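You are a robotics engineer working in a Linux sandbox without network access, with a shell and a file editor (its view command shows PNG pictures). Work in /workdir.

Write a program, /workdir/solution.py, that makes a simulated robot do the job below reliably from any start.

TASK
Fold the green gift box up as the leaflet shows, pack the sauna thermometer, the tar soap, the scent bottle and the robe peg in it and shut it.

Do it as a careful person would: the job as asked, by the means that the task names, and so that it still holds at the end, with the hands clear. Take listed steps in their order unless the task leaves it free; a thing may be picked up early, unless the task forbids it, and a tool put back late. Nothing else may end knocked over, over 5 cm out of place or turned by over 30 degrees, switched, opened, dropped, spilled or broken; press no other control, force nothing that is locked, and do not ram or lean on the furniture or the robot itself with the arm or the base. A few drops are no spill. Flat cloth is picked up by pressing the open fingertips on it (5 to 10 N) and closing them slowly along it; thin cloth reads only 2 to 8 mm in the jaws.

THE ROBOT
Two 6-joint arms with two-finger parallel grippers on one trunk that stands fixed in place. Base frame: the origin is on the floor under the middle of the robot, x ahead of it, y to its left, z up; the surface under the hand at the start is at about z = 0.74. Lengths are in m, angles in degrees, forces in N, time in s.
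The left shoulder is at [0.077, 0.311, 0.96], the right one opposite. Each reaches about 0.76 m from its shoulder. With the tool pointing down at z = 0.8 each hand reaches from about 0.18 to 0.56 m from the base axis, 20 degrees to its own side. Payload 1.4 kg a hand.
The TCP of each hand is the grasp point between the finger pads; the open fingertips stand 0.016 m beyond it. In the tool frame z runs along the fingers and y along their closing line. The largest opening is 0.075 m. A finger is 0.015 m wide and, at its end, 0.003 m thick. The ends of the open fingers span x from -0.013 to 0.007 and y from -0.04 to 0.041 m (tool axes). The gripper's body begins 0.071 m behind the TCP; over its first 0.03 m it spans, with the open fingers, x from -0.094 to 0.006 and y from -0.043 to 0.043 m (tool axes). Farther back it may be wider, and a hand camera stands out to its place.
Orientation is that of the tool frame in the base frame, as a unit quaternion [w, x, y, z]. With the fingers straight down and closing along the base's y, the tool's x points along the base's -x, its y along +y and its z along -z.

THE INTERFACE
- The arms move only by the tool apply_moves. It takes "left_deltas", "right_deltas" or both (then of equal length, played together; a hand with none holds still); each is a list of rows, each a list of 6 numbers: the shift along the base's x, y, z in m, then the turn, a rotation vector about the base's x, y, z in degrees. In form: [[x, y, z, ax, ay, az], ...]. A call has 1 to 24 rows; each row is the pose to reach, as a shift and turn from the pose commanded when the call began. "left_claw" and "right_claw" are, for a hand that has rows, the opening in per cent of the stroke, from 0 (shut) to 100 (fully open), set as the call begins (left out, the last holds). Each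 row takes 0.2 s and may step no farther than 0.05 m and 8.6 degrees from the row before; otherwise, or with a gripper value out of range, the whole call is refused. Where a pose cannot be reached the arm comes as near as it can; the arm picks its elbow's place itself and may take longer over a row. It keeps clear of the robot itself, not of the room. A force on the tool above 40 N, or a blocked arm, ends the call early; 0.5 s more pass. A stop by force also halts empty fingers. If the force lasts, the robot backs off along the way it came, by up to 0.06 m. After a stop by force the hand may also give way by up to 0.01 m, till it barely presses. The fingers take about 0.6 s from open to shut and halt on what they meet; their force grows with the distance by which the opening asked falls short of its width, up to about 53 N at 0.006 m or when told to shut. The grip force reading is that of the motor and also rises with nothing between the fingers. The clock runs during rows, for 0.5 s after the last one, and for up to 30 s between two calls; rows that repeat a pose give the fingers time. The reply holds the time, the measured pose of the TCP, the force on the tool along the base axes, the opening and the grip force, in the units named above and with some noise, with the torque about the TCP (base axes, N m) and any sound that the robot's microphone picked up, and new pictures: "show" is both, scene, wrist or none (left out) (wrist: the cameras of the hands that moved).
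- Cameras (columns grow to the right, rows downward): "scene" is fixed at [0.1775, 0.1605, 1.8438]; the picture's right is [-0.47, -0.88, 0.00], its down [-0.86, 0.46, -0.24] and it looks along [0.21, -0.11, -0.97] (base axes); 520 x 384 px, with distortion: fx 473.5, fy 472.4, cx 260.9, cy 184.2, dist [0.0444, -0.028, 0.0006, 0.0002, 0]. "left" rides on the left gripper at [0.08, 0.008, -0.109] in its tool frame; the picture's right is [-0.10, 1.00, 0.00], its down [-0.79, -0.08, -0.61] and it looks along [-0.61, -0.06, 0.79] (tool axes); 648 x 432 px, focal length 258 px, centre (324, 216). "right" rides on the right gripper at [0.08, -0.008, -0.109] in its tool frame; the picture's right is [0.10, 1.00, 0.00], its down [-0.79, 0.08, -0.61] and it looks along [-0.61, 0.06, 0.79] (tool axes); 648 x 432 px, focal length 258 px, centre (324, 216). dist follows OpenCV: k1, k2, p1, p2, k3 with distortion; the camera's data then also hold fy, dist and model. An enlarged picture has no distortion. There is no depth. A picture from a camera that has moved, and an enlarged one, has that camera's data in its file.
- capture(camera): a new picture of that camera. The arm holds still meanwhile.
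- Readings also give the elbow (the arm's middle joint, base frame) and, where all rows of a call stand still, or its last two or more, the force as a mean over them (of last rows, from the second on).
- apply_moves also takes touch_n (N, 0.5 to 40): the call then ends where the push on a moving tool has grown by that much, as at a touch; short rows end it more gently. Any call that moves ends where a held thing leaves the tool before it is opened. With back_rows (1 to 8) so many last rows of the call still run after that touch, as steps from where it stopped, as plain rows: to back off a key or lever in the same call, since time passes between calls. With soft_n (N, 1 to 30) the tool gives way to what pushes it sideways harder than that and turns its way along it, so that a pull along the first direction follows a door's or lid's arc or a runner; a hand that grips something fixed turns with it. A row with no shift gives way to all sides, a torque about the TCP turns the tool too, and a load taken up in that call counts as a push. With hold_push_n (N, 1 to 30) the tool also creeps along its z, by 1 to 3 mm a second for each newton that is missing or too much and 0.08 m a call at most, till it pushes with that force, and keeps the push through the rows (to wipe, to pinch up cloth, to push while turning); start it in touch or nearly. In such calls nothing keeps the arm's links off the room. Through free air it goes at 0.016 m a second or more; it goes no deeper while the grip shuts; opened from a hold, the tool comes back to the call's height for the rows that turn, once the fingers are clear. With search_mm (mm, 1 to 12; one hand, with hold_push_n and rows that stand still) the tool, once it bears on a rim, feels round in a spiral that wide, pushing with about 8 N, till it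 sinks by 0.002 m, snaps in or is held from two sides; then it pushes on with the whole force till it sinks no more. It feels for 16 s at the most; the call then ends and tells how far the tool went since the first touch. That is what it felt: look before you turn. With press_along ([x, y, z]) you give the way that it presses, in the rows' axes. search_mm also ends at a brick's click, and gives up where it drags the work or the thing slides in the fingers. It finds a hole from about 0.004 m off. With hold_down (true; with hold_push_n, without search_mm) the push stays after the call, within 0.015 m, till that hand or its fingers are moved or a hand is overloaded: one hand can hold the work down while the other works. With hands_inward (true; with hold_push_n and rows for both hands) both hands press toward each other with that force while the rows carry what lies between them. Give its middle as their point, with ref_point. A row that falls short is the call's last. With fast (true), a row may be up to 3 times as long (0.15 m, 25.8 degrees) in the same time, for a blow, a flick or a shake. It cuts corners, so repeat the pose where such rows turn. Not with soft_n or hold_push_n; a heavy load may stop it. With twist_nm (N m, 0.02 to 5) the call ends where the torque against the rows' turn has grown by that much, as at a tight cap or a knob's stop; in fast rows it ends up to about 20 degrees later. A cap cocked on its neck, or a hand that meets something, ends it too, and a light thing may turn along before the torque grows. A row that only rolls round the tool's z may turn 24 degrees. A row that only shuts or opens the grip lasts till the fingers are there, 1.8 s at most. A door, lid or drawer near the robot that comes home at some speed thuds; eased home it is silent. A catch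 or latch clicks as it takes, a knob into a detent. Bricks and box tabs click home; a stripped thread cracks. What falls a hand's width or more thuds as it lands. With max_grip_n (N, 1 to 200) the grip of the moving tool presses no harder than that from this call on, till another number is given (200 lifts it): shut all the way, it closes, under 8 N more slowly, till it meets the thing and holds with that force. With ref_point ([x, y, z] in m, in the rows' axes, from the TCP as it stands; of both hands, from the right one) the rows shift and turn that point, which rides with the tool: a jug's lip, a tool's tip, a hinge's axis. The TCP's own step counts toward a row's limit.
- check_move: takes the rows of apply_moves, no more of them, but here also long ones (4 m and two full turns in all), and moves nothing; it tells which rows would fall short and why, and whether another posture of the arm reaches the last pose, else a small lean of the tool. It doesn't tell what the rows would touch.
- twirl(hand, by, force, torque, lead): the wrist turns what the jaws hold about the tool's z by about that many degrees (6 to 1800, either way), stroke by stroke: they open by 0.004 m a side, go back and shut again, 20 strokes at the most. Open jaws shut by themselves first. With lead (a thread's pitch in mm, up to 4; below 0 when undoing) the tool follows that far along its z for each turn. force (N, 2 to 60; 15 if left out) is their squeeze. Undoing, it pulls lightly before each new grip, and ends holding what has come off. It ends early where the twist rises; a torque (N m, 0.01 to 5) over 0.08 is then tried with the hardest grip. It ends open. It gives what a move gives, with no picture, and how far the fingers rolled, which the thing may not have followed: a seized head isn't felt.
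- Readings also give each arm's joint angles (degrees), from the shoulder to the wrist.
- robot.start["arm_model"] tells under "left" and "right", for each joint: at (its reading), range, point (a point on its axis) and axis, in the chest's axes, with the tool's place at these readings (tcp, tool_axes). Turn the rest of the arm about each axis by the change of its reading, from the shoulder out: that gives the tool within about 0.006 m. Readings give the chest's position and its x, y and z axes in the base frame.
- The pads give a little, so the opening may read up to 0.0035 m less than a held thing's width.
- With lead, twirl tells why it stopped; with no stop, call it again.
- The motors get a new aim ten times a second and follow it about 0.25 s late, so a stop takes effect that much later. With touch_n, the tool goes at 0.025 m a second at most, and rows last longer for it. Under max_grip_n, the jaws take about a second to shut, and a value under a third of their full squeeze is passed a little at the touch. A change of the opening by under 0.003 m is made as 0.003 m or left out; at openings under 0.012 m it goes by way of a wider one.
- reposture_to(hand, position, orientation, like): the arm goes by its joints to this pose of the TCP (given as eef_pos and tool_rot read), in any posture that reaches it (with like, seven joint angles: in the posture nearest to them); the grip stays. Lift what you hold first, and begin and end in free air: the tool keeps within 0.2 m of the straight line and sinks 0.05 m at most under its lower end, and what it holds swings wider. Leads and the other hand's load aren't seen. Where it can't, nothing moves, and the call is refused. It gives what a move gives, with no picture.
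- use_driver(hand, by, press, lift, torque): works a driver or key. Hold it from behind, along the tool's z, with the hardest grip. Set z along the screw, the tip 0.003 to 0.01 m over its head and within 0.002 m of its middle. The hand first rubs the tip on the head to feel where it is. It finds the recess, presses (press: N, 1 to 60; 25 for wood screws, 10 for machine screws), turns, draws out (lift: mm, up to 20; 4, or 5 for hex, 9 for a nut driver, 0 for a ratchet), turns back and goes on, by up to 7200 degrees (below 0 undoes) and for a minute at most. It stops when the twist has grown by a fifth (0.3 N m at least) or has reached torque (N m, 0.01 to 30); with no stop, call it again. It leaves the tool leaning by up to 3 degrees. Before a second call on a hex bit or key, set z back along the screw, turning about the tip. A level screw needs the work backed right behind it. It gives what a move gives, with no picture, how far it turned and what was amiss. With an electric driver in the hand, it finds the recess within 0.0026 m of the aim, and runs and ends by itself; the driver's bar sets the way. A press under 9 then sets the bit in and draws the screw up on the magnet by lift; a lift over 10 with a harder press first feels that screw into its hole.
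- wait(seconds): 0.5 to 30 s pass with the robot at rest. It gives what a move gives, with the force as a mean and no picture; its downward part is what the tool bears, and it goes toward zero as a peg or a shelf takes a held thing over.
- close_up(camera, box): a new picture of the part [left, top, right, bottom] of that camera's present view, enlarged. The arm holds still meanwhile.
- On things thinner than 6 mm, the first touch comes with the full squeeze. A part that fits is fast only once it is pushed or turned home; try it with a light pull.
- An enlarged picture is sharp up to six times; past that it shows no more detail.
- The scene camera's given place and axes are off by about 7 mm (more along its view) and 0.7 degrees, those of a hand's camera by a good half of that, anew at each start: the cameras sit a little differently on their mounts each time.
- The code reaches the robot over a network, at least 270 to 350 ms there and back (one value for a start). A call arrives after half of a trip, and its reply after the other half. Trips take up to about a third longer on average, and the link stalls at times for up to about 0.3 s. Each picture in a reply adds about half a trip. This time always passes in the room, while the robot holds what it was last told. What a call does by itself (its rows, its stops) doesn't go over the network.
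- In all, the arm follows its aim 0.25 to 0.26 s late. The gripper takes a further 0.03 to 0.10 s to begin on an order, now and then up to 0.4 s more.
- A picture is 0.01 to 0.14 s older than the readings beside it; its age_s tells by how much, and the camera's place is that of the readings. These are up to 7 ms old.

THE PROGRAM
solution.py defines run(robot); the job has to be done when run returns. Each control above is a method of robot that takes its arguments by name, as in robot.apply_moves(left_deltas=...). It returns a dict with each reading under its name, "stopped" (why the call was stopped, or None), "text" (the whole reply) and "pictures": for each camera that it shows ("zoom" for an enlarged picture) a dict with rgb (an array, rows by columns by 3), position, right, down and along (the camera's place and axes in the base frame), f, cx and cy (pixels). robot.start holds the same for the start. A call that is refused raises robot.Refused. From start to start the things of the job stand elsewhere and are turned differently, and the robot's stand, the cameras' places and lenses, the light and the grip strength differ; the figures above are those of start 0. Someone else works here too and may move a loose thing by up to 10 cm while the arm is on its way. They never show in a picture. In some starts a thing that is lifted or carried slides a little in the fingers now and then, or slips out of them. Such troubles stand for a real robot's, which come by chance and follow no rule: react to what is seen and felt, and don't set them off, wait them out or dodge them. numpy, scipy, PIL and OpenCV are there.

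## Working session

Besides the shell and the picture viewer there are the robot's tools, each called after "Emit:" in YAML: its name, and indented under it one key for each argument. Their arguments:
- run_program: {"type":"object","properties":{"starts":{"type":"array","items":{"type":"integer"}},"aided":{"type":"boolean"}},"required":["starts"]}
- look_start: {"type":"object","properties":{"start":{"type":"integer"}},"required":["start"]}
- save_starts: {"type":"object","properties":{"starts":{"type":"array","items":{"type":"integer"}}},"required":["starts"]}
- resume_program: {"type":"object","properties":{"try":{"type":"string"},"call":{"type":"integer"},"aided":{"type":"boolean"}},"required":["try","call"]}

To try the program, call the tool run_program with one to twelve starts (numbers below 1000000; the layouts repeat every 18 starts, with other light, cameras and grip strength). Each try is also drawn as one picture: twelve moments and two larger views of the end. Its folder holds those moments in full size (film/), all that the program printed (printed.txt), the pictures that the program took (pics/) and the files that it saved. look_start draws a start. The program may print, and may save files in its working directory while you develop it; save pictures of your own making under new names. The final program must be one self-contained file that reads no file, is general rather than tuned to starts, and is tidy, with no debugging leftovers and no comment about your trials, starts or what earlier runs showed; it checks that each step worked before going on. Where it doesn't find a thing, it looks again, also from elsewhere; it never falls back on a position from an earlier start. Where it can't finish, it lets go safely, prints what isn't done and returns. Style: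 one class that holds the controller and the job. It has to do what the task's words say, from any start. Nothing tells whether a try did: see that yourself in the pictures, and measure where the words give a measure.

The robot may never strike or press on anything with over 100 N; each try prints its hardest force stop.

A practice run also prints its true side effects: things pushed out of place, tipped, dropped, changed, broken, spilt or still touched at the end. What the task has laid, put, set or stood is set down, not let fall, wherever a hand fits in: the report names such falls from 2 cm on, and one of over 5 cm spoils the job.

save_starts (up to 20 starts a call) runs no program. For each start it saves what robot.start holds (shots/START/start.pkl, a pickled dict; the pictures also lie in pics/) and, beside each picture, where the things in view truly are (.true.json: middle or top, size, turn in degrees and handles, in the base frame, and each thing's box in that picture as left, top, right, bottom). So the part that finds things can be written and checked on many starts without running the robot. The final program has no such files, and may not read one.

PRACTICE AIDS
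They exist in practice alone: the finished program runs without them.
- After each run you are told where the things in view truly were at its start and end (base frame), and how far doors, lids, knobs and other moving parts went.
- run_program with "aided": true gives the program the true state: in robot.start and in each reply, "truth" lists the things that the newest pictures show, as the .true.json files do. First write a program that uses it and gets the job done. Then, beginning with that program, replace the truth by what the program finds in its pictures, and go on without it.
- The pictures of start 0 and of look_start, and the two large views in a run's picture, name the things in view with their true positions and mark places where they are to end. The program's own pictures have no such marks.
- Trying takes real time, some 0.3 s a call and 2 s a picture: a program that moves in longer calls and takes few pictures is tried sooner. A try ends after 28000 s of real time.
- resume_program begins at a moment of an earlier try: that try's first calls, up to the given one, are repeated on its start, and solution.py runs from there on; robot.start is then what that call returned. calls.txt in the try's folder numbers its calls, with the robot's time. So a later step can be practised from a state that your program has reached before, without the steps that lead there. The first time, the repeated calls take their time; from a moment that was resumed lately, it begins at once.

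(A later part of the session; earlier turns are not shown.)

```bash
cd /workdir && cat src/50_fold.py src/60_lid.py src/70_job.py
```

```text
    # ------------------------------------------------------------------ folding the outer panels

    def crease(self, name, along=0, finger=1, lean=0):
        """A crease on the table as a hand works at it: x points out over the flat panel and z up.

        finger is 1 if the finger on the tool's +y is the outer one; lean is about the closing line.
        """
        panel = PANELS[name]
        out = np.cross(Z, panel.axis)
        frame = pose(np.stack([out, np.cross(Z, out), Z], 1), panel.pivot * [1, 1, 0] + np.abs(panel.axis) * along)
        rim = PANELS['inner wall' if name == 'wall top' else name].outline
        return SimpleNamespace(frame=self.box @ frame, finger=finger, lean=lean,
                               length=(rim @ out[:2]).max() - panel.pivot @ out)

    @staticmethod
    def pad(crease, side, out, up, width, roll, force=(0, 0), torque=0):
        """An aim that puts the outer (side 1) or inner (side -1) fingertip at a spot by a crease."""
        turn = rotation(Y * roll) @ rotation(X * crease.lean) @ np.stack([Y * crease.finger, X * crease.finger, -Z], 1)
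        spot = [out, 0, up + .007 * abs(sincos(crease.lean)[0])]
        frame = crease.frame @ pose(turn, spot) @ shift(0, -side * crease.finger * width / 2, 0)
        return pushing(frame, crease.frame[:3, ::2] @ force, apply(crease.frame, spot), -crease.frame[:3, 1] * torque)

    def nip(self, name, hand, *where, inset=.018, press=22, roll=-26):
        """Lifts a flat panel's edge: one finger presses inside the crease and the hand rolls over it."""
        crease = self.crease(name, *where)
        self.creased |= {name} | {other for other, panel in PANELS.items() if panel.parent == name}
        span = inset + crease.length
        opening = min(STROKE, span + .008)

        def aim(width, roll, force=0, torque=0, up=CARD):
            return self.pad(crease, -1, -inset, up, width, roll, (0, -force), torque)

        self.approach({hand: aim(opening, -5)[0]}, {hand: opening})
        self.go(hand, aim(opening, 2.5, up=.008), aim(opening, 2.5), aim(opening, 2.5, press))
        self.go(hand, aim(span + .001, 3, press), jaw=span - .016, grip=7, hold=1)
        self.go(hand, aim(span, 3, press), grip=10.5)
        width = self.arms[hand].width
        self.go(hand, aim(width, 3, press), aim(width, -2, press, .2), aim(width - .001, roll / 2, press - 1, .3),
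                aim(width - .003, roll, press - 5, .3), grip=16, step=.03, turn=7, ramp=9)
        self.go(hand, aim(STROKE, -8, 8), aim(STROKE, -5, up=.008), aim(STROKE, -5, up=.07),
                jaw=STROKE, grip=200, step=.02, turn=8)
        self.angles[name] = 12

    def hold_down(self, hand, spot, force):
        self.go(hand, lifted(spot, .005), spot, pushing(spot, -Z * force), step=.02)

    def lift_off(self, hand):
        spot = self.goal(hand)
        self.go(hand, spot, lifted(spot, .08), step=.025, ramp=8)

    def sweep(self, name, end):
        """Sweeps a raised panel over to an angle with the outer finger, while the other hand holds the box."""
        recipe, start = EDGES[name], self.angles[name]
        hand, crease = recipe.sweep[0], self.crease(name, *recipe.sweep[1:])
        spot = tool(apply(self.box, [*recipe.spot, CARD]), *recipe.hold)
        depth = min(.012, crease.length * sincos(start)[0])

        def step(aims, jaw=None, force=recipe.force, **options):
            holds = [pushing(spot, -Z * force - .4 * wrench[:3] * [1, 1, 0]) for _, wrench in aims]
            self.move({hand: aims, OTHER[hand]: holds}, jaw and {hand: jaw}, **{'step': .01, 'ramp': 3, **options})

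        def edge(angle, force, gap=0, below=depth):
            sin, cos = sincos(angle)
            return self.pad(crease, 1, crease.length * cos + gap, crease.length * sin - below, STROKE, recipe.rolls[0], force)

        def arc(angle, push, below):
            sin, cos = sincos(angle)
            return edge(angle, (-push * cos - 4 * sin, 4 * cos - push * sin), 0, max(depth, below))

        def face(angle, force):
            sin, cos = sincos(angle)
            radius = crease.length - .01
            return self.pad(crease, 1, radius * cos + CARD / 2 * sin, radius * sin + CARD / 2 * (1 - cos), .03,
                            np.interp(angle, (90, 150), (0, recipe.rolls[1])), (-force * sin, force * cos))

        self.approach({hand: edge(start, (0, 0), .008)[0], OTHER[hand]: spot}, {hand: STROKE, OTHER[hand]: 0})
        self.hold_down(OTHER[hand], spot, recipe.force)
        step([edge(start, (0, 0), .008, depth - .002), edge(start, (0, -1), .007), edge(start, (-3, -1))]
             + [edge(start, (-6.5, -1))] * (start < 45), step=.015)
        rise = [arc(*stop) for stop in ((15, 8, 0), (25, 6.5, 0), (35, 4, .004), (50, 2.5, .008), (65, 1, .01), (80, 0, .01))
                if stop[0] > start + 3]
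        for aims, ramp in ((rise[:2], 1.5), (rise[2:], 3)):
            if aims:
                step(aims, ramp=ramp)
        angle, force = max(80, start), min(5, recipe.push)
        for _ in range(7):
            ahead = min(end, angle + 38)
            step([face((angle + ahead) / 2, force), face(ahead, force if ahead < end else max(force, recipe.push))], .03,
                 recipe.force * (.75 if ahead < 125 else .5))
            out, _, up = apply(inverse(crease.frame) @ self.tip(hand), Y * crease.finger * self.arms[hand].width / 2)
            angle = heading([out, up - .007 * abs(sincos(crease.lean)[0])]) % 360
            if ahead == end and angle > end - 12:
                break
            force = np.clip(force + (ahead - angle) * .09, 3, 12)
        self.wait(3)
        self.angles[name] = np.interp(end, *SPRING_BACK)
        back = [face(angle, 0) for angle in np.linspace(end - 15, self.angles[name] - 20, 4)]
        step(back + [pushing(self.raised(hand, shift(*crease.frame[:3, 0] * .006) @ back[-1][0], .08), np.zeros(3))],
             force=.4 * recipe.force, step=.015, ramp=6)
        self.lift_off(OTHER[hand])

    def fold_edge(self, name):
        """Folds an outer panel so far over that it springs back to where it should rest."""
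        recipe = EDGES[name]
        low, wish = recipe.rest
        ends = [np.interp(wish, *SPRING_BACK[::-1])]

        def fold():
            if name not in self.creased or self.angles[name] < 4 or apart(self.box, self.stations[recipe.station])[0] > .015:
                self.place_box(recipe.station)
            if self.angles[name] < 4:
                return self.nip(name, *recipe.nip)
            if self.angles[name] > wish - 30 and len(ends) > 1:
                ends[-1] = min(172, ends[-1] + (wish - self.angles[name]) / .65)
            self.sweep(name, ends[-1])
            ends.append(ends[-1])

        self.achieve(f'the {name} is not folded up', fold, lambda: self.angles[name] >= low, tries=7)

    # ------------------------------------------------------------------ the ears and the front wall

    def steadying(self, hand):
        """Where a hand holds the blank down while the other works at the far end of the floor."""
        return self.over_box([0, .185, CARD]) if hand == R else self.over_box([0, -.16, CARD], -90, 20, -90)

    def fold_ear(self, name):
        hand, postures = EARS[name]
        panel, postures = PANELS[name], np.transpose(postures)
        signs = np.sign([panel.outline[0, 0], panel.pivot[1]])

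        def aim(angle, force=0, gap=.006):
            frame = panel_frames({panel.parent: 90, name: angle})[name]
            spot = [.1015 + np.interp(angle, (0, 70), (.012, .03)),
                    abs(panel.pivot[1]) + np.interp(angle, (10, 70), (.05, .038))]
            turns = (np.interp(angle, postures[0], values) for values in postures[1:])
            return pushing(self.over_box(apply(frame, [*spot * signs, -gap]), *turns), (self.box @ frame)[:3, 2] * force)

        start, spot = self.angles[name] - 3 if self.angles[name] < 0 else 0, self.steadying(OTHER[hand])
        self.approach({hand: aim(start, 0, .022)[0], OTHER[hand]: spot}, {hand: 0, OTHER[hand]: STROKE})
        self.hold_down(OTHER[hand], spot, 15)
        self.go(hand, aim(start, 0, .022), *map(aim, np.linspace(start, 0, 4)))
        self.go(hand, *(aim(angle, .7) for angle in (*range(15, 166, 15), 170)), step=.012)
        self.wait(2)
        self.go(hand, aim(140), lifted(aim(130)[0], .04))
        self.lift_off(OTHER[hand])
        self.angles[name] = 92

    def nudge(self, name):
        """Pushes a side a little beyond upright, so that it stays upright."""
        sign, inward = np.sign(PANELS[name].pivot[0]), 1 if self.angles[name] < 91 else -1

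        def aim(gap, force=0):
            out = .048 * sincos(91 + 6 * inward)[1] + (.006 + gap) * inward
            return pushing(self.over_box([sign * (.1015 + out), .05 if inward > 0 else .02, .038], 70, 10 - 10 * sign, 70),
                           self.box[:3, 0] * -sign * inward * force)

        self.approach({R: aim(.025)[0], L: self.steadying(L)}, {R: 0, L: STROKE})
        self.hold_down(L, self.steadying(L), 15)
        self.go(R, aim(.025), aim(.012), aim(0, 1.5), step=.01, hold=1)
        self.go(R, aim(.02), lifted(aim(.02)[0], .04))
        self.lift_off(L)
        self.angles[name] = 91

    def fold_ears(self):
        for name in EARS:
            self.achieve(f'the {name} is not folded in', lambda: (self.place_box('tray'), self.fold_ear(name)),
                         lambda: self.angles[name] > 78)
        for name in SIDES_UP:
            self.achieve(None, lambda: self.nudge(name), lambda: 87 < self.angles[name] < 96)

    def at_front(self, side, out, up, width, roll, force=(0, 0)):
        """An aim for the left hand's outer or inner fingertip by the front crease; lengths are in mm."""
        return self.pad(self.crease('front wall'), side, out / 1000, up / 1000, width / 1000, roll, force)

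    def go_front(self, *aims, jaw=None, **options):
        self.go(L, *aims, jaw=jaw and jaw / 1000, **{'step': .012, 'ramp': 3, **options})

    def front_spot(self, name, y):
        """How far a spot on the front panels is from the front crease, in mm, and its angle from the table."""
        _, y, z = apply(panel_frames(self.angles)[name], [0, y, 0]) - PANELS['front wall'].pivot * [1, 1, 0]
        return 1000 * np.hypot(y, z), heading([-y, z])

    def hook_front(self, radius, start, end):
        """Gets the outer finger under a spot of the front panels and lifts it round the front crease."""
        def aim(angle, push, lift, gap=0):
            sin, cos = sincos(angle)
            below = np.clip(radius * sin - 2.5, 0, 10)
            roll = np.interp(angle, (20, 90), (36, 28))
            return self.at_front(1, radius * cos - below * .65 * cos + 2 * sin + gap, radius * sin - below, 75, roll,
                                 (-push * cos - lift * sin, lift * cos - push * sin))

        lift, low = 230 / radius, -1 if start < 10 else 0
        self.approach({L: aim(start, 0, 0, 16)[0], R: self.floor_hold()}, {L: STROKE, R: 0})
        self.hold_down(R, self.floor_hold(), 20)
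        self.go_front(aim(start, 0, 0, 16), aim(start, 0, low, 12), aim(start, 3, low), aim(start, 4, 1))
        self.go_front(*(aim(angle, np.interp(angle, (10, 50), (3.5, 0)), lift) for angle in np.linspace(start, end, 8)[1:]))
        return aim

    def floor_hold(self):
        return self.over_box([0, .045, CARD], 0, 28, 90)

    def over_front(self, angle, width, roll=0, force=6, radius=33):
        """An aim for the inner fingertip on the inner wall, when that is rolled over by an angle."""
        (sin, cos), (top_sin, top_cos) = sincos(angle), sincos(min(90, .72 * angle))
        return self.at_front(-1, 1.5 * cos - 6.7 * top_sin - radius * sin, 49.6 + 6.7 * top_cos + radius * cos + 1.5 * sin,
                             width, roll, (-force * cos, -force * sin))

    def fold_front(self):
        """Takes the front wall one stage on: lifts its edge, raises it, or rolls it over and locks it."""
        self.place_box('tray')
        self.creased |= set(FRONT)
        curl = self.angles['wall top'] + self.angles['inner wall']
        radius, start = self.front_spot('inner wall', -.183)
        if start < 2.5:
            return self.nip('wall top', L, .022, inset=.016, press=24, roll=-30)
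        if curl > 65:
            self.hook_front(*self.front_spot('wall top', -.131), 90)
        elif start < 20:
            aim = self.hook_front(radius, start, 70)
            self.go_front(aim(55, 0, 1), aim(40, 0, 0), aim(25, 0, 0, 12), lifted(aim(25, 0, 0, 18)[0], .07), step=.02)
            self.angles['front wall'] = 30
            return self.lift_off(R)
        else:
            def arc(angle, push, gap=0):
                sin, cos = sincos(angle)
                return self.at_front(-1, radius * cos + 3.5 + gap, radius * sin - min(17, angle / 3), 0, 20,
                                     (-push, push * cos / 3))

            self.approach({L: arc(start, 0, 15)[0], R: self.floor_hold()}, {L: 0, R: 0})
            self.hold_down(R, self.floor_hold(), 20)
            self.go_front(arc(start, 0, 15), arc(start, 1),
                          *(arc(angle, 3) for angle in np.linspace(start, 80 + start - self.angles['front wall'], 7)[1:]))
            self.go_front(self.over_front(max(25, curl + 10), 0, 15, 4, 28))
            self.go_front(self.over_front(60, 46, 15, 5, 30), jaw=46, step=.02)
        self.lock_front()
        self.lift_off(R)

    def lock_front(self):
        """Rolls the inner wall down over the ears and rocks it till its tabs click home."""
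        over, step, aim = self.over_front, self.go_front, partial(self.at_front, -1)
        step(over(75, 46, 22), over(90, 46, 16), jaw=46)
        step(over(105, 43, 10), over(120, 41, 4), jaw=42)
        step(over(135, 35), jaw=35)
        step(over(150, 27), jaw=27, grip=20)
        step(over(165, 18, 0, 4), jaw=18, hold=1)
        step(aim(-16, 17, 18, 0), jaw=0, grip=200, hold=12)
        clicks = 0
        for roll in (12, 0, 12, 0, -8, 0, -12, 0, 12, 0, -12, 0):
            step(aim(-9, 18, 11, roll), hold=2)
            clicks += self.reply['text'].count('click')
            if clicks > 1 and not roll:
                break
        step(aim(-15, 20, 24, 0), jaw=24, hold=1)
        step(aim(-15, 65, 24, 0))
        if clicks:
            step(aim(-3, 65, 0, 0), jaw=0, hold=1)
            step(aim(-3, 51, 0, 0, (0, -5)), aim(-3, 51, 0, 0, (0, -24)), hold=3)
            step(aim(-3, 51, 0, 0), aim(-3, 70, 0, 0), ramp=6)
        self.angles.update(dict.fromkeys(FRONT, 90 if clicks else 55))

    # ------------------------------------------------------------------ the lid

    def on_lid(self, back, lid, along, gap=0):
        """A spot off the lid's outer face with the back wall and the lid at these angles, and the way in."""
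        frame = panel_frames({'back wall': back, 'lid': lid})['lid']
        return apply(frame, [0, .1297 + along, -gap]), frame[:3, 2]

    def at_lid(self, place, tilt, force=(0, 0, 0)):
        return pushing(self.over_box(place, 0, tilt, 90), self.box[:3, :3] @ force)

    def raise_lid(self):
        """Raises the back wall and the lid, while the left hand holds the front wall."""
        def on(back, lid, tilt=20, force=2, along=.132, down=0):
            place, inward = self.on_lid(back, lid, along, .002)
            return self.at_lid(place, tilt, inward * force - Z * down)

        def arc(angle, push, lift, gap=0):
            sin, cos = sincos(angle)
            return self.at_lid([0, .0766 + .202 * cos + gap, .202 * sin - .02], 20, (0, -push, lift))

        def swing(angle, force):
            turn = self.box @ about(PANELS['back wall'].pivot, X, angle) @ inverse(self.box)
            return pushing(turn @ flap, turn[:3, 2] * force)

        wall = self.pad(self.crease('front wall'), -1, -.003, .024, 0, 0)[0]
        flap = self.over_box([0, .2827 + .013 * sincos(self.angles['flap'])[1], .014], 0, 8, 90)
        self.approach({L: wall, R: flap}, {L: .0375, R: .045})
        self.move({L: [wall], R: [flap]}, step=.02)
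        self.go(L, wall, jaw=0, hold=2)
        self.go(R, flap, jaw=0, grip=20, hold=2)
        self.go(R, swing(5, 1), swing(15, 2), swing(28, 2), swing(38, 2), step=.025)
        self.trace('swung')
        self.go(R, swing(24, 1), swing(10, 0), step=.025)
        self.go(R, swing(10, 0), lifted(swing(10, 0)[0], .05), jaw=.045, grip=200)
        self.trace('set')
        self.go(R, lifted(arc(8, 0, 0, .035)[0], .07), jaw=0, step=.03)
        self.go(R, arc(8, 0, 0, .035), arc(8, 2, 0))
        self.go(R, *(arc(angle, 2.5, 1) for angle in (15, 25, 35, 45)), *(arc(angle, 2, .5) for angle in (55, 65, 75)),
                on(85, 0), on(85, 12), on(85, 25), ramp=3)
        self.trace('raised')
        self.go(R, on(85, 8, 20, 1), on(70, 5, 20, .5), on(55, 3, 25, 0), on(35, 3, 30, 0, .142), step=.025)
        self.go(L, wall, wall, wall, lifted(wall, .05), jaw=.0225, step=.02)
        self.trace('loose')
        brace = self.over_box([0, -.083, .045], 0, 40, -90) @ shift(0, -.006, 0)
        self.go(L, brace @ shift(0, 0, -.025), jaw=.012, step=.03)
        self.go(L, brace, pushing(brace, [0, -3, -10]), ramp=5)
        self.go(R, on(55, 3, 25, 1), on(70, 5, 20, 1.5), on(85, 10, down=.7),
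                *(on(90, lid, down=.7) for lid in (20, 32, 44, 56)))
        self.trace('half')
        return brace

    def shut_lid(self):
        """Lowers the lid with the right hand and tucks its flap behind the front wall with the left."""
        def span(lid, force=3.5, brace=0, along=.0635, tilt=None):
            place, inward = self.on_lid(90, lid, along, .001)
            tilt = tilt or np.degrees(np.arccos((.0835 - place[1]) / STROKE))
            return pushing(self.over_box(place, 0, tilt, 90) @ shift(0, -STROKE / 2, 0),
                           self.box[:3, :3] @ (inward * force - Y * brace), apply(self.box, place))

        def before(y, z):
            return self.over_box([0, y, z], 0, 50, -90)

        def tuck(lid, flap, force=0, along=.031, gap=0):
            frame = panel_frames({'back wall': 90, 'lid': lid, 'flap': flap})['flap']
            return pushing(before(*apply(frame, [0, .2827 + along, -CARD / 2 - gap])[1:]),
                           self.box[:3, :3] @ [0, force, -.2 * force])

        self.place_box('lid')
        brace = self.raise_lid()
        self.go(R, span(50, 2, along=.11, tilt=30), jaw=STROKE, step=.03)
        self.go(R, span(50, tilt=35), step=.01)
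        self.go(L, brace, brace @ shift(0, 0, -.03), jaw=.018, ramp=5)
        self.go(L, before(-.125, .095), jaw=0)
        self.go(R, span(60), span(68), hold=1)
        self.angles.update({'back wall': 90, 'lid': 65})
        self.measure([self.photo(L)])
        lid = self.angles['lid']
        self.go(L, tuck(lid, 53, gap=.012), tuck(lid, 53, 1), step=.008)
        for stops in (((65, 3), (80, 5)), ((95, 6.5), (112, 7.5))):
            self.move({L: [tuck(lid, *stop) for stop in stops], R: [span(68, brace=force) for _, force in stops]},
                      step=.005, hold=2)
            self.trace('pushed')
        self.move({L: [tuck(75, 110, 7.5, .027), tuck(81, 105, 7, .018)], R: [span(76, 5, 7), span(83, 6, 6)]},
                  step=.004, hold=1)
        self.trace('in')
        self.move({L: [tuck(81, 100, 0, .018), before(-.1, .07), before(-.14, .1)], R: [span(84, 6)]}, ramp=4)
        self.go(R, span(88, 10), span(91, 20), hold=2, ramp=3)
        self.go(R, span(90, 0), span(80, 0), lifted(span(80, 0)[0], .07))
        self.angles.update({'back wall': 90, 'lid': 92, 'flap': 88})

    def trace(self, tag):
        pass

    # ------------------------------------------------------------------ the job

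    def achieve(self, failure, act, done, tries=5, look=True):
        """Acts and looks again till something is done; with no failure named, the job goes on without it."""
        for _ in range(tries):
            if done():
                return
            try:
                act()
            except RuntimeError as trouble:
                self.note(trouble)
                self.let_go()
            if look:
                self.observe()
        if failure and not done():
            raise Unfinished(failure)

    def note(self, trouble):
        print('Trying again:', trouble)

    def locate_blank(self):
        for further in (False, True, False):
            self.overview = self.survey(further)
            self.box = self.find_blank(self.overview)
            if self.box is not None:
                self.leaflet = self.find_leaflet(self.overview)
                return
        raise Unfinished('the flat box is nowhere to be seen')

    def look_around(self):
        """Finds the blank, calibrates the arms on it, and maps the table."""
        self.locate_blank()
        if self.box[1, 1] > 0:
            self.leaflet = None
            self.set_up_arms(mirrored=True)
            self.let_go()
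            self.locate_blank()
        chance = np.random.default_rng(0)
        for last in (False, False, True):
            self.park(L, R)
            photos = [photo for hand in SIDE for photo in self.blank_photos(hand, 10, chance)]
            agreeing = [self.calibrate(photos) for _ in range(3)]
            if agreeing[-1] >= 17 or last:
                break
            self.locate_blank()
        self.first_box, self.leaflet = self.box, self.find_leaflet(self.overview)
        survey, self.overview = self.overview, self.overview + photos
        self.room = self.map_table(self.overview)
        self.search(list(THINGS), survey)
        self.stations = {name: self.plan_station(*station) for name, station in STATIONS.items()}

    def steps(self):
        return [self.look_around, self.clear_table, self.observe,
                partial(self.fold_edge, 'far side'), partial(self.fold_edge, 'near side'), self.fold_ears,
                partial(self.achieve, 'the front wall is not locked', self.fold_front,
                        lambda: min(self.angles[name] for name in FRONT) > 75, 7),
                partial(self.fold_edge, 'far wing'), partial(self.fold_edge, 'near wing'), partial(self.fold_edge, 'flap'),
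                partial(self.place_box, 'lid'), *(partial(self.pack, name) for name in THINGS),
                partial(self.achieve, 'the lid is not shut', self.shut_lid, lambda: self.angles['lid'] > 86, 1)]

    def run(self):
        try:
            for step in self.steps():
                step()
            self.park(L, R)
        except (Unfinished, RuntimeError, self.robot.Refused) as trouble:
            self.let_go()
            print('The job is not finished:', trouble)
```

```bash
cd /workdir && cat src/30_see.py src/35_things.py
```

```text
    # ------------------------------------------------------------------ seeing the box

    @staticmethod
    def rim_pixels(view, angles, numbers, points):
        """Pixels of points on numbered panels; view is the box frame in the camera's frame."""
        frames = (view @ np.array(list(panel_frames(angles).values())[1:]))[numbers]
        return project((frames[:, :3, :3] @ points[..., None])[..., 0] + frames[:, :3, 3])

    def outline(self, view, angles):
        """The rim points that lie on the box's outline in a picture, their pixels and outward normals."""
        faces = [self.rim_pixels(view, angles, RIM_PANEL, RIM + Z * depth) for depth in (0, CARD / 2, CARD)]
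        mask = np.zeros((432, 648), np.uint8)
        for pixels in faces:
            for number in range(len(PANELS)):
                corners = np.clip(pixels[RIM_PANEL == number] - .5, -4000, 4000) * 8
                cv2.fillPoly(mask, [corners.astype(np.int32)], 255, shift=3)
        way = self.rim_pixels(view, angles, RIM_PANEL, RIM + RIM_WAY * .001) - faces[0]
        normals = way[:, ::-1] * [1, -1] / (np.linalg.norm(way, axis=1, keepdims=True) + 1e-9)
        reach = np.abs(((faces[2] - faces[0]) * normals).sum(1)) / 2
        steps = reach[:, None, None] + np.array([2.5, 4, 6])[:, None]
        ahead, behind = (sample(mask, faces[1][:, None] + sign * steps * normals[:, None]).max(1) < 64
                         for sign in (1, -1))
        normals[behind] *= -1
        upper = ((faces[2] - faces[0]) * normals).sum(1) > 0
        pixels = np.where(upper[:, None], faces[2], faces[0])
        keep = (ahead != behind) & in_picture(pixels) & (np.linalg.norm(way, axis=1) > .15)
        return RIM_PANEL[keep], (RIM + upper[:, None] * Z * CARD)[keep], pixels[keep], normals[keep]

    @staticmethod
    def edge_strengths(photo, pixels, normals, steps):
        """How sharply green card gives way to table at each step along the normals."""
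        if not hasattr(photo, 'green'):
            photo.green = cv2.GaussianBlur(greenness(photo.rgb), (0, 0), .7)
            photo.red = cv2.GaussianBlur(photo.rgb[..., 0] - photo.rgb[..., 1], (0, 0), .6)
        spots = pixels[:, None] + normals[:, None] * steps[:, None]
        out = normals[:, None]
        rise = sample(photo.red, spots + out) - sample(photo.red, spots - out)
        card = sample(photo.green, spots - 3 * out) > .06
        table = sample(photo.green, spots + 3 * out) < -.02
        return rise * (card & table & in_picture(spots + 3 * out, 1))

    def fit(self, photos, scene, spread, reaches):
        """Fits the box's outline to photos.

        scene maps the unknowns, which are zero to within spread, to the box frame in each camera's frame
        and to the creases' angles. Gives the unknowns, their covariance and the points that fit.
        """
        values = np.zeros(len(spread))
        for reach in reaches:
            views, angles = scene(values)
            matches, expected = [], 0
            for photo, view in zip(photos, views):
                numbers, points, pixels, normals = self.outline(view, angles)
                steps = np.arange(-reach, reach + .1, .5)
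                strength = (self.edge_strengths(photo, pixels, normals, steps) if len(points)
                            else np.zeros((0, len(steps))))
                best = np.clip(strength.argmax(1), 1, len(steps) - 2)
                low, peak, high = (strength[np.arange(len(best)), best + index] for index in (-1, 0, 1))
                offset = steps[best] + np.clip((low - high) / np.minimum(low - 2 * peak + high, -1e-6), -1, 1) / 4
                matches.append([part[peak > 8] for part in (numbers, points, pixels + normals * offset[:, None],
                                                            normals)])

            def misses(guess):
                views, angles = scene(guess)
                return np.concatenate([((target - self.rim_pixels(view, angles, numbers, points)) * normals).sum(1)
                                       for view, (numbers, points, target, normals) in zip(views, matches)])

            miss = misses(values)
            slopes = np.array([(miss - misses(values + step)) * 100 for step in np.diag(spread) / 100]).T
            for _ in range(4):
                weight = 1 / (1 + (miss / max(.6, reach / 5)) ** 2)
                normal = slopes.T @ (slopes * weight[:, None]) + np.eye(len(spread))
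                values = values + spread * np.linalg.solve(normal, slopes.T @ (weight * miss) - values / spread)
                miss = misses(values)
        return values, np.linalg.inv(normal) * np.outer(spread, spread), int((np.abs(miss) < 1).sum())

    def fit_blank(self, photo, box):
        """Finds the flat blank in the camera's own frame; gives the number of points that fit."""
        guess = inverse(self.camera(photo)) @ box

        def scene(values):
            return [pose(rotation(values[3:]), values[:3]) @ guess], {}

        values, photo.doubt, count = self.fit([photo], scene, np.repeat([.02, 6], 3), (60, 45, 30, 20, 12, 8, 5, 3, 3))
        photo.view = scene(values)[0][0]
        return count

    def from_above(self, photo, image, height=0):
        """An image of a photo's size laid out on the table, and which cells it shows."""
        points = apply(inverse(self.camera(photo)), GRID + Z * height)
        pixels = np.clip(project(points), -99, 999)
        free = sample(self.unhidden(photo), pixels) > 0
        return sample(image, pixels), in_picture(pixels) & free & (points[..., 2] > .05)

    def unhidden(self, photo):
        """The mask of the pixels that the hand's own gripper leaves free."""
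        if not hasattr(photo, 'free'):
            photo.free = np.ones((432, 648), np.uint8)
            photo.free[305:, 185:490] = 0
            for side in (-1, 1):
                finger = [(x, side * (photo.width / 2 + y), TIP[2, 3] - depth)
                          for depth, thick in ((-.003, .006), (.03, .014), (.05, .024), (.075, .03))
                          for x in (.009, -.009 - 1.2 * depth) for y in (-.003, thick)]
                corners = project(apply(inverse(self.arms[photo.hand].mount), finger))
                cv2.fillConvexPoly(photo.free, cv2.convexHull(corners.astype(np.int32)), 0)
        return photo.free

    def share(self, photos, colour, height=0):
        """For each cell, in what share of the photos it shows a colour, and in how many it is seen."""
        votes = views = 0
        for photo in photos:
            green, warm = greenness(photo.rgb), warmth(photo.rgb)
            shows = {'green': green > .08, 'white': (np.abs(green) < .08) & (warm < .075),
                     'table': (green < -.015) & (green > -.13) & (warm > .085)}[colour]
            shows, seen = self.from_above(photo, shows.astype(np.float32), height)
            votes, views = votes + shows * seen, views + seen
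        return (votes / (views + .5)).astype(np.float32), views

    def find_leaflet(self, photos):
        """The leaflet's frame, or None."""
        rows = [(self.share(photos, colour, apply(LEAFLET_LEAN, [0, 0, up])[2])[0],
                 apply(LEAFLET_LEAN, [[0, y, up] for y in places]) + X * ahead)
                for (ahead, up), colour, places in LEAFLET_ROWS]
        found, best = None, .4 * sum(len(points) for _, points in rows)
        for yaw in np.arange(-90, 91, 1.5):
            score = 0
            for image, points in rows:
                for down, right in apply(pose(rotation(Z * yaw)), points)[:, :2] / CELL:
                    score = score + cv2.warpAffine(image, np.array([[1, 0, -right], [0, 1, -down]]), (400, 250))
            if score.max() > best:
                found, best = on_table(*GRID.reshape(-1, 3)[score.argmax(), :2], yaw) @ LEAFLET_LEAN, score.max()
        return found

    def map_table(self, photos):
        """For each cell, how far it is from anything that is neither table nor the blank."""
        share, views = self.share(photos, 'table')
        blank = cv2.dilate(self.footprint(self.first_box, {}), np.ones((7, 7)))
        table = ndimage.binary_closing((share * (views + .5) > .6) | (blank > 0), iterations=2)
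        labels = ndimage.label(ndimage.binary_opening(table, iterations=3))[0]
        table = labels == labels[cells(self.first_box[:3, 3])]
        if self.leaflet is not None:
            behind = apply(LEAFLET_LEAN @ inverse(self.leaflet), GRID)
            table &= (behind[..., 0] < 0) | (np.abs(behind[..., 1]) > LEAFLET[1, 1])
        return ndimage.distance_transform_edt(np.pad(ndimage.binary_fill_holes(table), 1))[1:-1, 1:-1] * CELL

    @staticmethod
    def footprint(box, angles, names=PANELS):
        """The cells of the table that these panels cover."""
        mask = np.zeros(GRID.shape[:2], np.uint8)
        frames = panel_frames(angles)
        for name in names:
            corners = apply(box @ frames[name], np.pad(PANELS[name].outline, ((0, 0), (0, 1))))
            cv2.fillPoly(mask, [np.round((corners - GRID[0, 0])[:, 1::-1] / CELL).astype(np.int32)], 1)
        return mask

    def survey(self, further=False):
        """Photos of the whole table from both hands; further ones are taken from elsewhere."""
        stops = (((.2, .5, 70, 0), (.14, .54, 115, 0), (.45, .52, 20, 25), (.42, .3, -10, 30), (.34, .14, -50, 10))
                 if further else ((.27, .2, 0, 0), (.36, .2, 0, 22), (.38, .45, 10, 16), (.26, .47, 60, 0)))
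        photos = []
        for x, y, yaw, tilt in stops:
            goals = {hand: tool([x, y * side, TABLE + .26], yaw * side, tilt, yaw * side) for hand, side in SIDE.items()}
            goals = {hand: goal if self.reaches(hand, goal) else self.rest(hand) for hand, goal in goals.items()}
            self.travel(goals, {L: 0, R: 0}, hold=2)
            photos += [self.photo(L), self.photo(R)]
        return photos

    def find_blank(self, photos):
        """The flat blank's pose, or None."""
        evidence = np.sign(self.share(photos, 'green')[0] - self.share(photos, 'table')[0])
        scores = []
        for yaw in range(0, 360, 4):
            mask = self.footprint(on_table(*GRID[125, 200, :2], yaw), {})[35:216, 110:291]
            score = cv2.filter2D(evidence, -1, 2. * mask - cv2.dilate(mask, np.ones((9, 9))))
            scores.append((score.max() / mask.sum(), yaw, GRID.reshape(-1, 3)[score.argmax()]))
        best = max(scores, key=lambda entry: entry[0])
        other = max((entry for entry in scores if abs((entry[1] - best[1]) % 360 - 180) < 30),
                    key=lambda entry: entry[0])
        found, most = None, 150
        for _, yaw, place in (best, other):
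            counts = [self.fit_blank(photo, on_table(*place[:2], yaw)) for photo in photos[:4]]
            if sum(counts) > most:
                most, photo = sum(counts), photos[np.argmax(counts)]
                box = self.camera(photo) @ photo.view
                found = on_table(*box[:2, 3], heading(box[:, 0]))
        return found

    # ------------------------------------------------------------------ calibration

    def sight_fingertips(self, hand):
        """Notes the directions in which the hand's camera sees its open fingertips."""
        arm = self.arms[hand]
        picture = self.robot.close_up(camera=arm.name, box=[216, 130, 432, 274])['pictures']['zoom']
        image = cv2.GaussianBlur(self.straightened(hand, picture), (0, 0), .75)
        centre = np.array([image.shape[1] - picture['cx'] if self.mirrored else picture['cx'], picture['cy']])
        zoom = picture['f'] / FOCAL
        arm.apexes = np.array([(APEX + Y * arm.width / 2) * [1, side, 1] for side in (-1, 1)])
        arm.sights = []
        for column, row in centre + (project(apply(inverse(arm.mount), arm.apexes)) - CENTRE) * zoom:
            left, top = int(max(0, column - 24 * zoom)), int(max(0, row - 24 * zoom))
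            window = image[top:int(row + 34 * zoom), left:int(column + 24 * zoom)]
            grey = (np.abs(greenness(window)) < .09) & (window[..., 1] < 1.45 * arm.white[1] + 12)
            labels = ndimage.label(ndimage.binary_opening(grey, np.ones((3, 3))))[0]
            rows, columns = np.nonzero(labels == np.bincount(labels[-1], labels[-1] > 0).argmax())
            apex = [left + columns[rows < rows.min() + 2.5 * zoom].mean() + .5, top + rows.min()]
            arm.sights.append((apex - centre) / zoom + CENTRE)

    def blank_photos(self, hand, count, chance):
        """Photos of the flat blank from varied postures of one arm."""
        photos, side = [], SIDE[hand]
        spots = (tool(apply(self.box, [0, y, .07]), -60 * side, tilt, -60 * side)
                 for tilt in (0, 20, 40) for y in (.07, .15, 0, .22, -.05, .28))
        self.travel({hand: next((spot for spot in spots if self.reaches(hand, spot, .03)), self.rest(hand))},
                    {hand: STROKE}, hold=2)
        self.sight_fingertips(hand)
        for _ in range(3000):
            place = apply(self.box, chance.uniform([-.13, -.12, .07], [.13, .22, .13]))
            goal = tool(place, chance.uniform(-135, 45) * side, chance.uniform(0, 35), chance.uniform(0, 360))
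            if place[1] * side < -.12 or not self.reaches(hand, goal, .035):
                continue
            view = inverse(goal @ inverse(TIP) @ self.arms[hand].mount) @ self.box
            pixels = self.outline(view, {})[2]
            if (pixels[:, 1] < 230).sum() < 170:
                continue
            self.travel({hand: goal}, {hand: 0}, hold=2)
            photos.append(self.photo(hand))
            if len(photos) == count:
                break
        self.park(hand)
        return photos

    def calibrate(self, photos):
        """Finds the joints' offsets, the cameras' mounts, the arms' bases and the blank's pose.

        Gives how many of the photos then agree.
        """
        box = self.box
        photos = [photo for photo in photos if self.fit_blank(photo, box) > 80]
        spread = np.r_[np.tile(np.repeat([2.5, .0045, .45, .005], [6, 3, 3, 3]), 2), .05, .05, 10]
        least = np.diag(np.repeat([.0005, .09], 3) ** 2)
        whiten = [np.linalg.inv(np.linalg.cholesky(.3 * photo.doubt + least)) for photo in photos]

        def misses(scaled):
            values = scaled * spread
            self.box = box @ pose(rotation(Z * values[32]), (*values[30:32], 0))
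            parts = [scaled]
            for hand, own in ((L, values[:15]), (R, values[15:30])):
                arm = self.arms[hand]
                arm.joints = arm.joints + own[:6] - arm.offset
                arm.offset, arm.base = own[:6], shift(*own[12:])
                arm.mount = MOUNT[hand] @ pose(rotation(own[9:12]), own[6:9])
                parts.append((project(apply(inverse(arm.mount), arm.apexes)) - arm.sights).ravel() / .26)
            for photo, weights in zip(photos, whiten):
                error = photo.view @ inverse(self.box) @ self.camera(photo)
                parts.append(weights @ np.r_[error[:3, 3], rotvec(error)])
            return np.concatenate(parts)

        def slopes(scaled):
            return np.array([misses(scaled + step) - misses(scaled - step) for step in np.eye(33) * .01]).T / .02

        best = least_squares(misses, np.zeros(33), slopes, loss='soft_l1', max_nfev=40)
        self.last_errors = np.abs(misses(best.x)[41:]).reshape(-1, 6).max(1)
        return (self.last_errors < 10).sum()

    def observe(self):
        """Looks at the box with both hands and notes its pose and its creases' angles."""
        goals = {}
        for hand, y in ((L, -.14), (R, .27)):
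            views = (self.over_box([0, y * part, .14], -yaw * SIDE[hand]) for part in (1, .8, 1.3) for yaw in (75, 45))
            goals[hand] = next((view for view in views if self.reaches(hand, view, .02)), self.rest(hand))
        self.travel(goals, {L: 0, R: 0}, hold=2)
        self.measure([self.photo(L), self.photo(R)])

    # ------------------------------------------------------------------ seeing the things

    def likeness(self, name, photo, guesses, count, blur):
        """How like the thing a photo looks at each guess (x, y, yaw)."""
        model, camera = THINGS[name], self.camera(photo)
        image = cv2.GaussianBlur(photo.tones, (0, 0), .8 * blur * FOCAL / (camera[2, 3] - TABLE))
        known = sample(cv2.GaussianBlur(tones(model.image), (0, 0), blur * 1000), model.points[:count, :2] * 1000 + 70)
        sin, cos = sincos(guesses[:, 2])
        turns = np.array([[cos, sin], [-sin, cos]]).transpose(2, 0, 1) * np.diag(self.flip)[:2, None]
        facing = (model.outward[:count] @ turns @ (camera[:2, 3] - guesses[:, :2])[..., None])[..., 0] > 0
        points = np.dstack([model.points[:count, :2] @ turns + guesses[:, None, :2],
                            TABLE + model.points[:count, 2] * ~facing])
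        pixels = np.clip(project(apply(inverse(camera), points)), -99, 999)
        seen = (in_picture(pixels) * sample(self.unhidden(photo), pixels))[..., None].astype(np.float32)
        total = seen.sum(1, keepdims=True) + 1e-6
        found, known = ((part - (part * seen).sum(1, keepdims=True) / total) * seen
                        for part in (sample(image, pixels), known))
        match = 2 * (found * known).sum((1, 2)) / ((found ** 2 + known ** 2).sum((1, 2)) + .5)
        return match * np.minimum(.45 + .7 * seen.mean((1, 2)), 1)

    def spot_thing(self, name, photo, area):
        """The likeness and the guess (x, y, yaw) at which a photo shows the thing best."""
        card = greenness(photo.rgb)[..., None] > .1
        photo.tones = tones(np.where(card, photo.rgb[..., 1:2] * [1.3, 1.16, .96], photo.rgb))
        light = photo.tones[..., 0]
        contrast = cv2.GaussianBlur(np.abs(light - cv2.blur(light, (61, 61))), (0, 0), 7)
        contrast, seen = self.from_above(photo, contrast, .022)
        sight = self.camera(photo)[:3, 3] - GRID
        contrast = (contrast * (seen & area & (sight[..., 2] > .48 * np.linalg.norm(sight, axis=2))))[::2, ::2].ravel()
        if not contrast.any():
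            return 0, np.zeros(3)
        places = GRID[::2, ::2, :2].reshape(-1, 2)[np.argsort(-contrast)[:min(1000, np.count_nonzero(contrast))]]
        turning = not THINGS[name].round
        guesses = np.array([[*place, yaw] for place in places for yaw in range(0, 1 + 359 * turning, 15)])
        scores = self.likeness(name, photo, guesses, 120, .0035)
        steps = (np.array(list(np.ndindex(5, 5, 5))) - 2) * [1, 1, 1500 * turning]
        found = []
        for _ in range(4):
            guess = guesses[scores.argmax()]
            scores[(np.abs(guesses - guess) < [.02, .02, 40]).all(1)] = 0
            for size in (.003, .0015, .0007):
                fine = self.likeness(name, photo, guess + steps * size, None, size + .0005)
                guess = guess + steps[fine.argmax()] * size
            found.append((fine.max(), guess))
        return max(found, key=lambda entry: entry[0])

    def find_thing(self, name, photos, around=None):
        """The thing's pose on the table or around a place, or None."""
        area = self.room > 0 if around is None else np.linalg.norm(GRID - around, axis=2) < .14
        scores, guesses = map(np.array, zip(*(self.spot_thing(name, photo, area) for photo in photos)))
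        near = np.linalg.norm(guesses[:, None, :2] - guesses[:, :2], axis=2) < .03
        best = np.argmax(near @ np.maximum(scores - .66, 0) ** 2 + scores / 1000)
        self.last_score = scores[best]
        return on_table(*guesses[best]) if scores[best] > .68 else None

    def search(self, names, photos=None):
        """Notes where these things lie; those that one survey doesn't show are sought in others."""
        photos = photos or self.survey()
        for further in (True, False, None):
            self.things.update({name: self.find_thing(name, photos) for name in names})
            names = [name for name in names if self.things[name] is None]
            if not names or further is None:
                break
            photos = self.survey(further)
            self.overview += photos
            self.room = self.map_table(self.overview)
        if names:
            raise Unfinished(f'the {names[0]} is nowhere to be seen')
```

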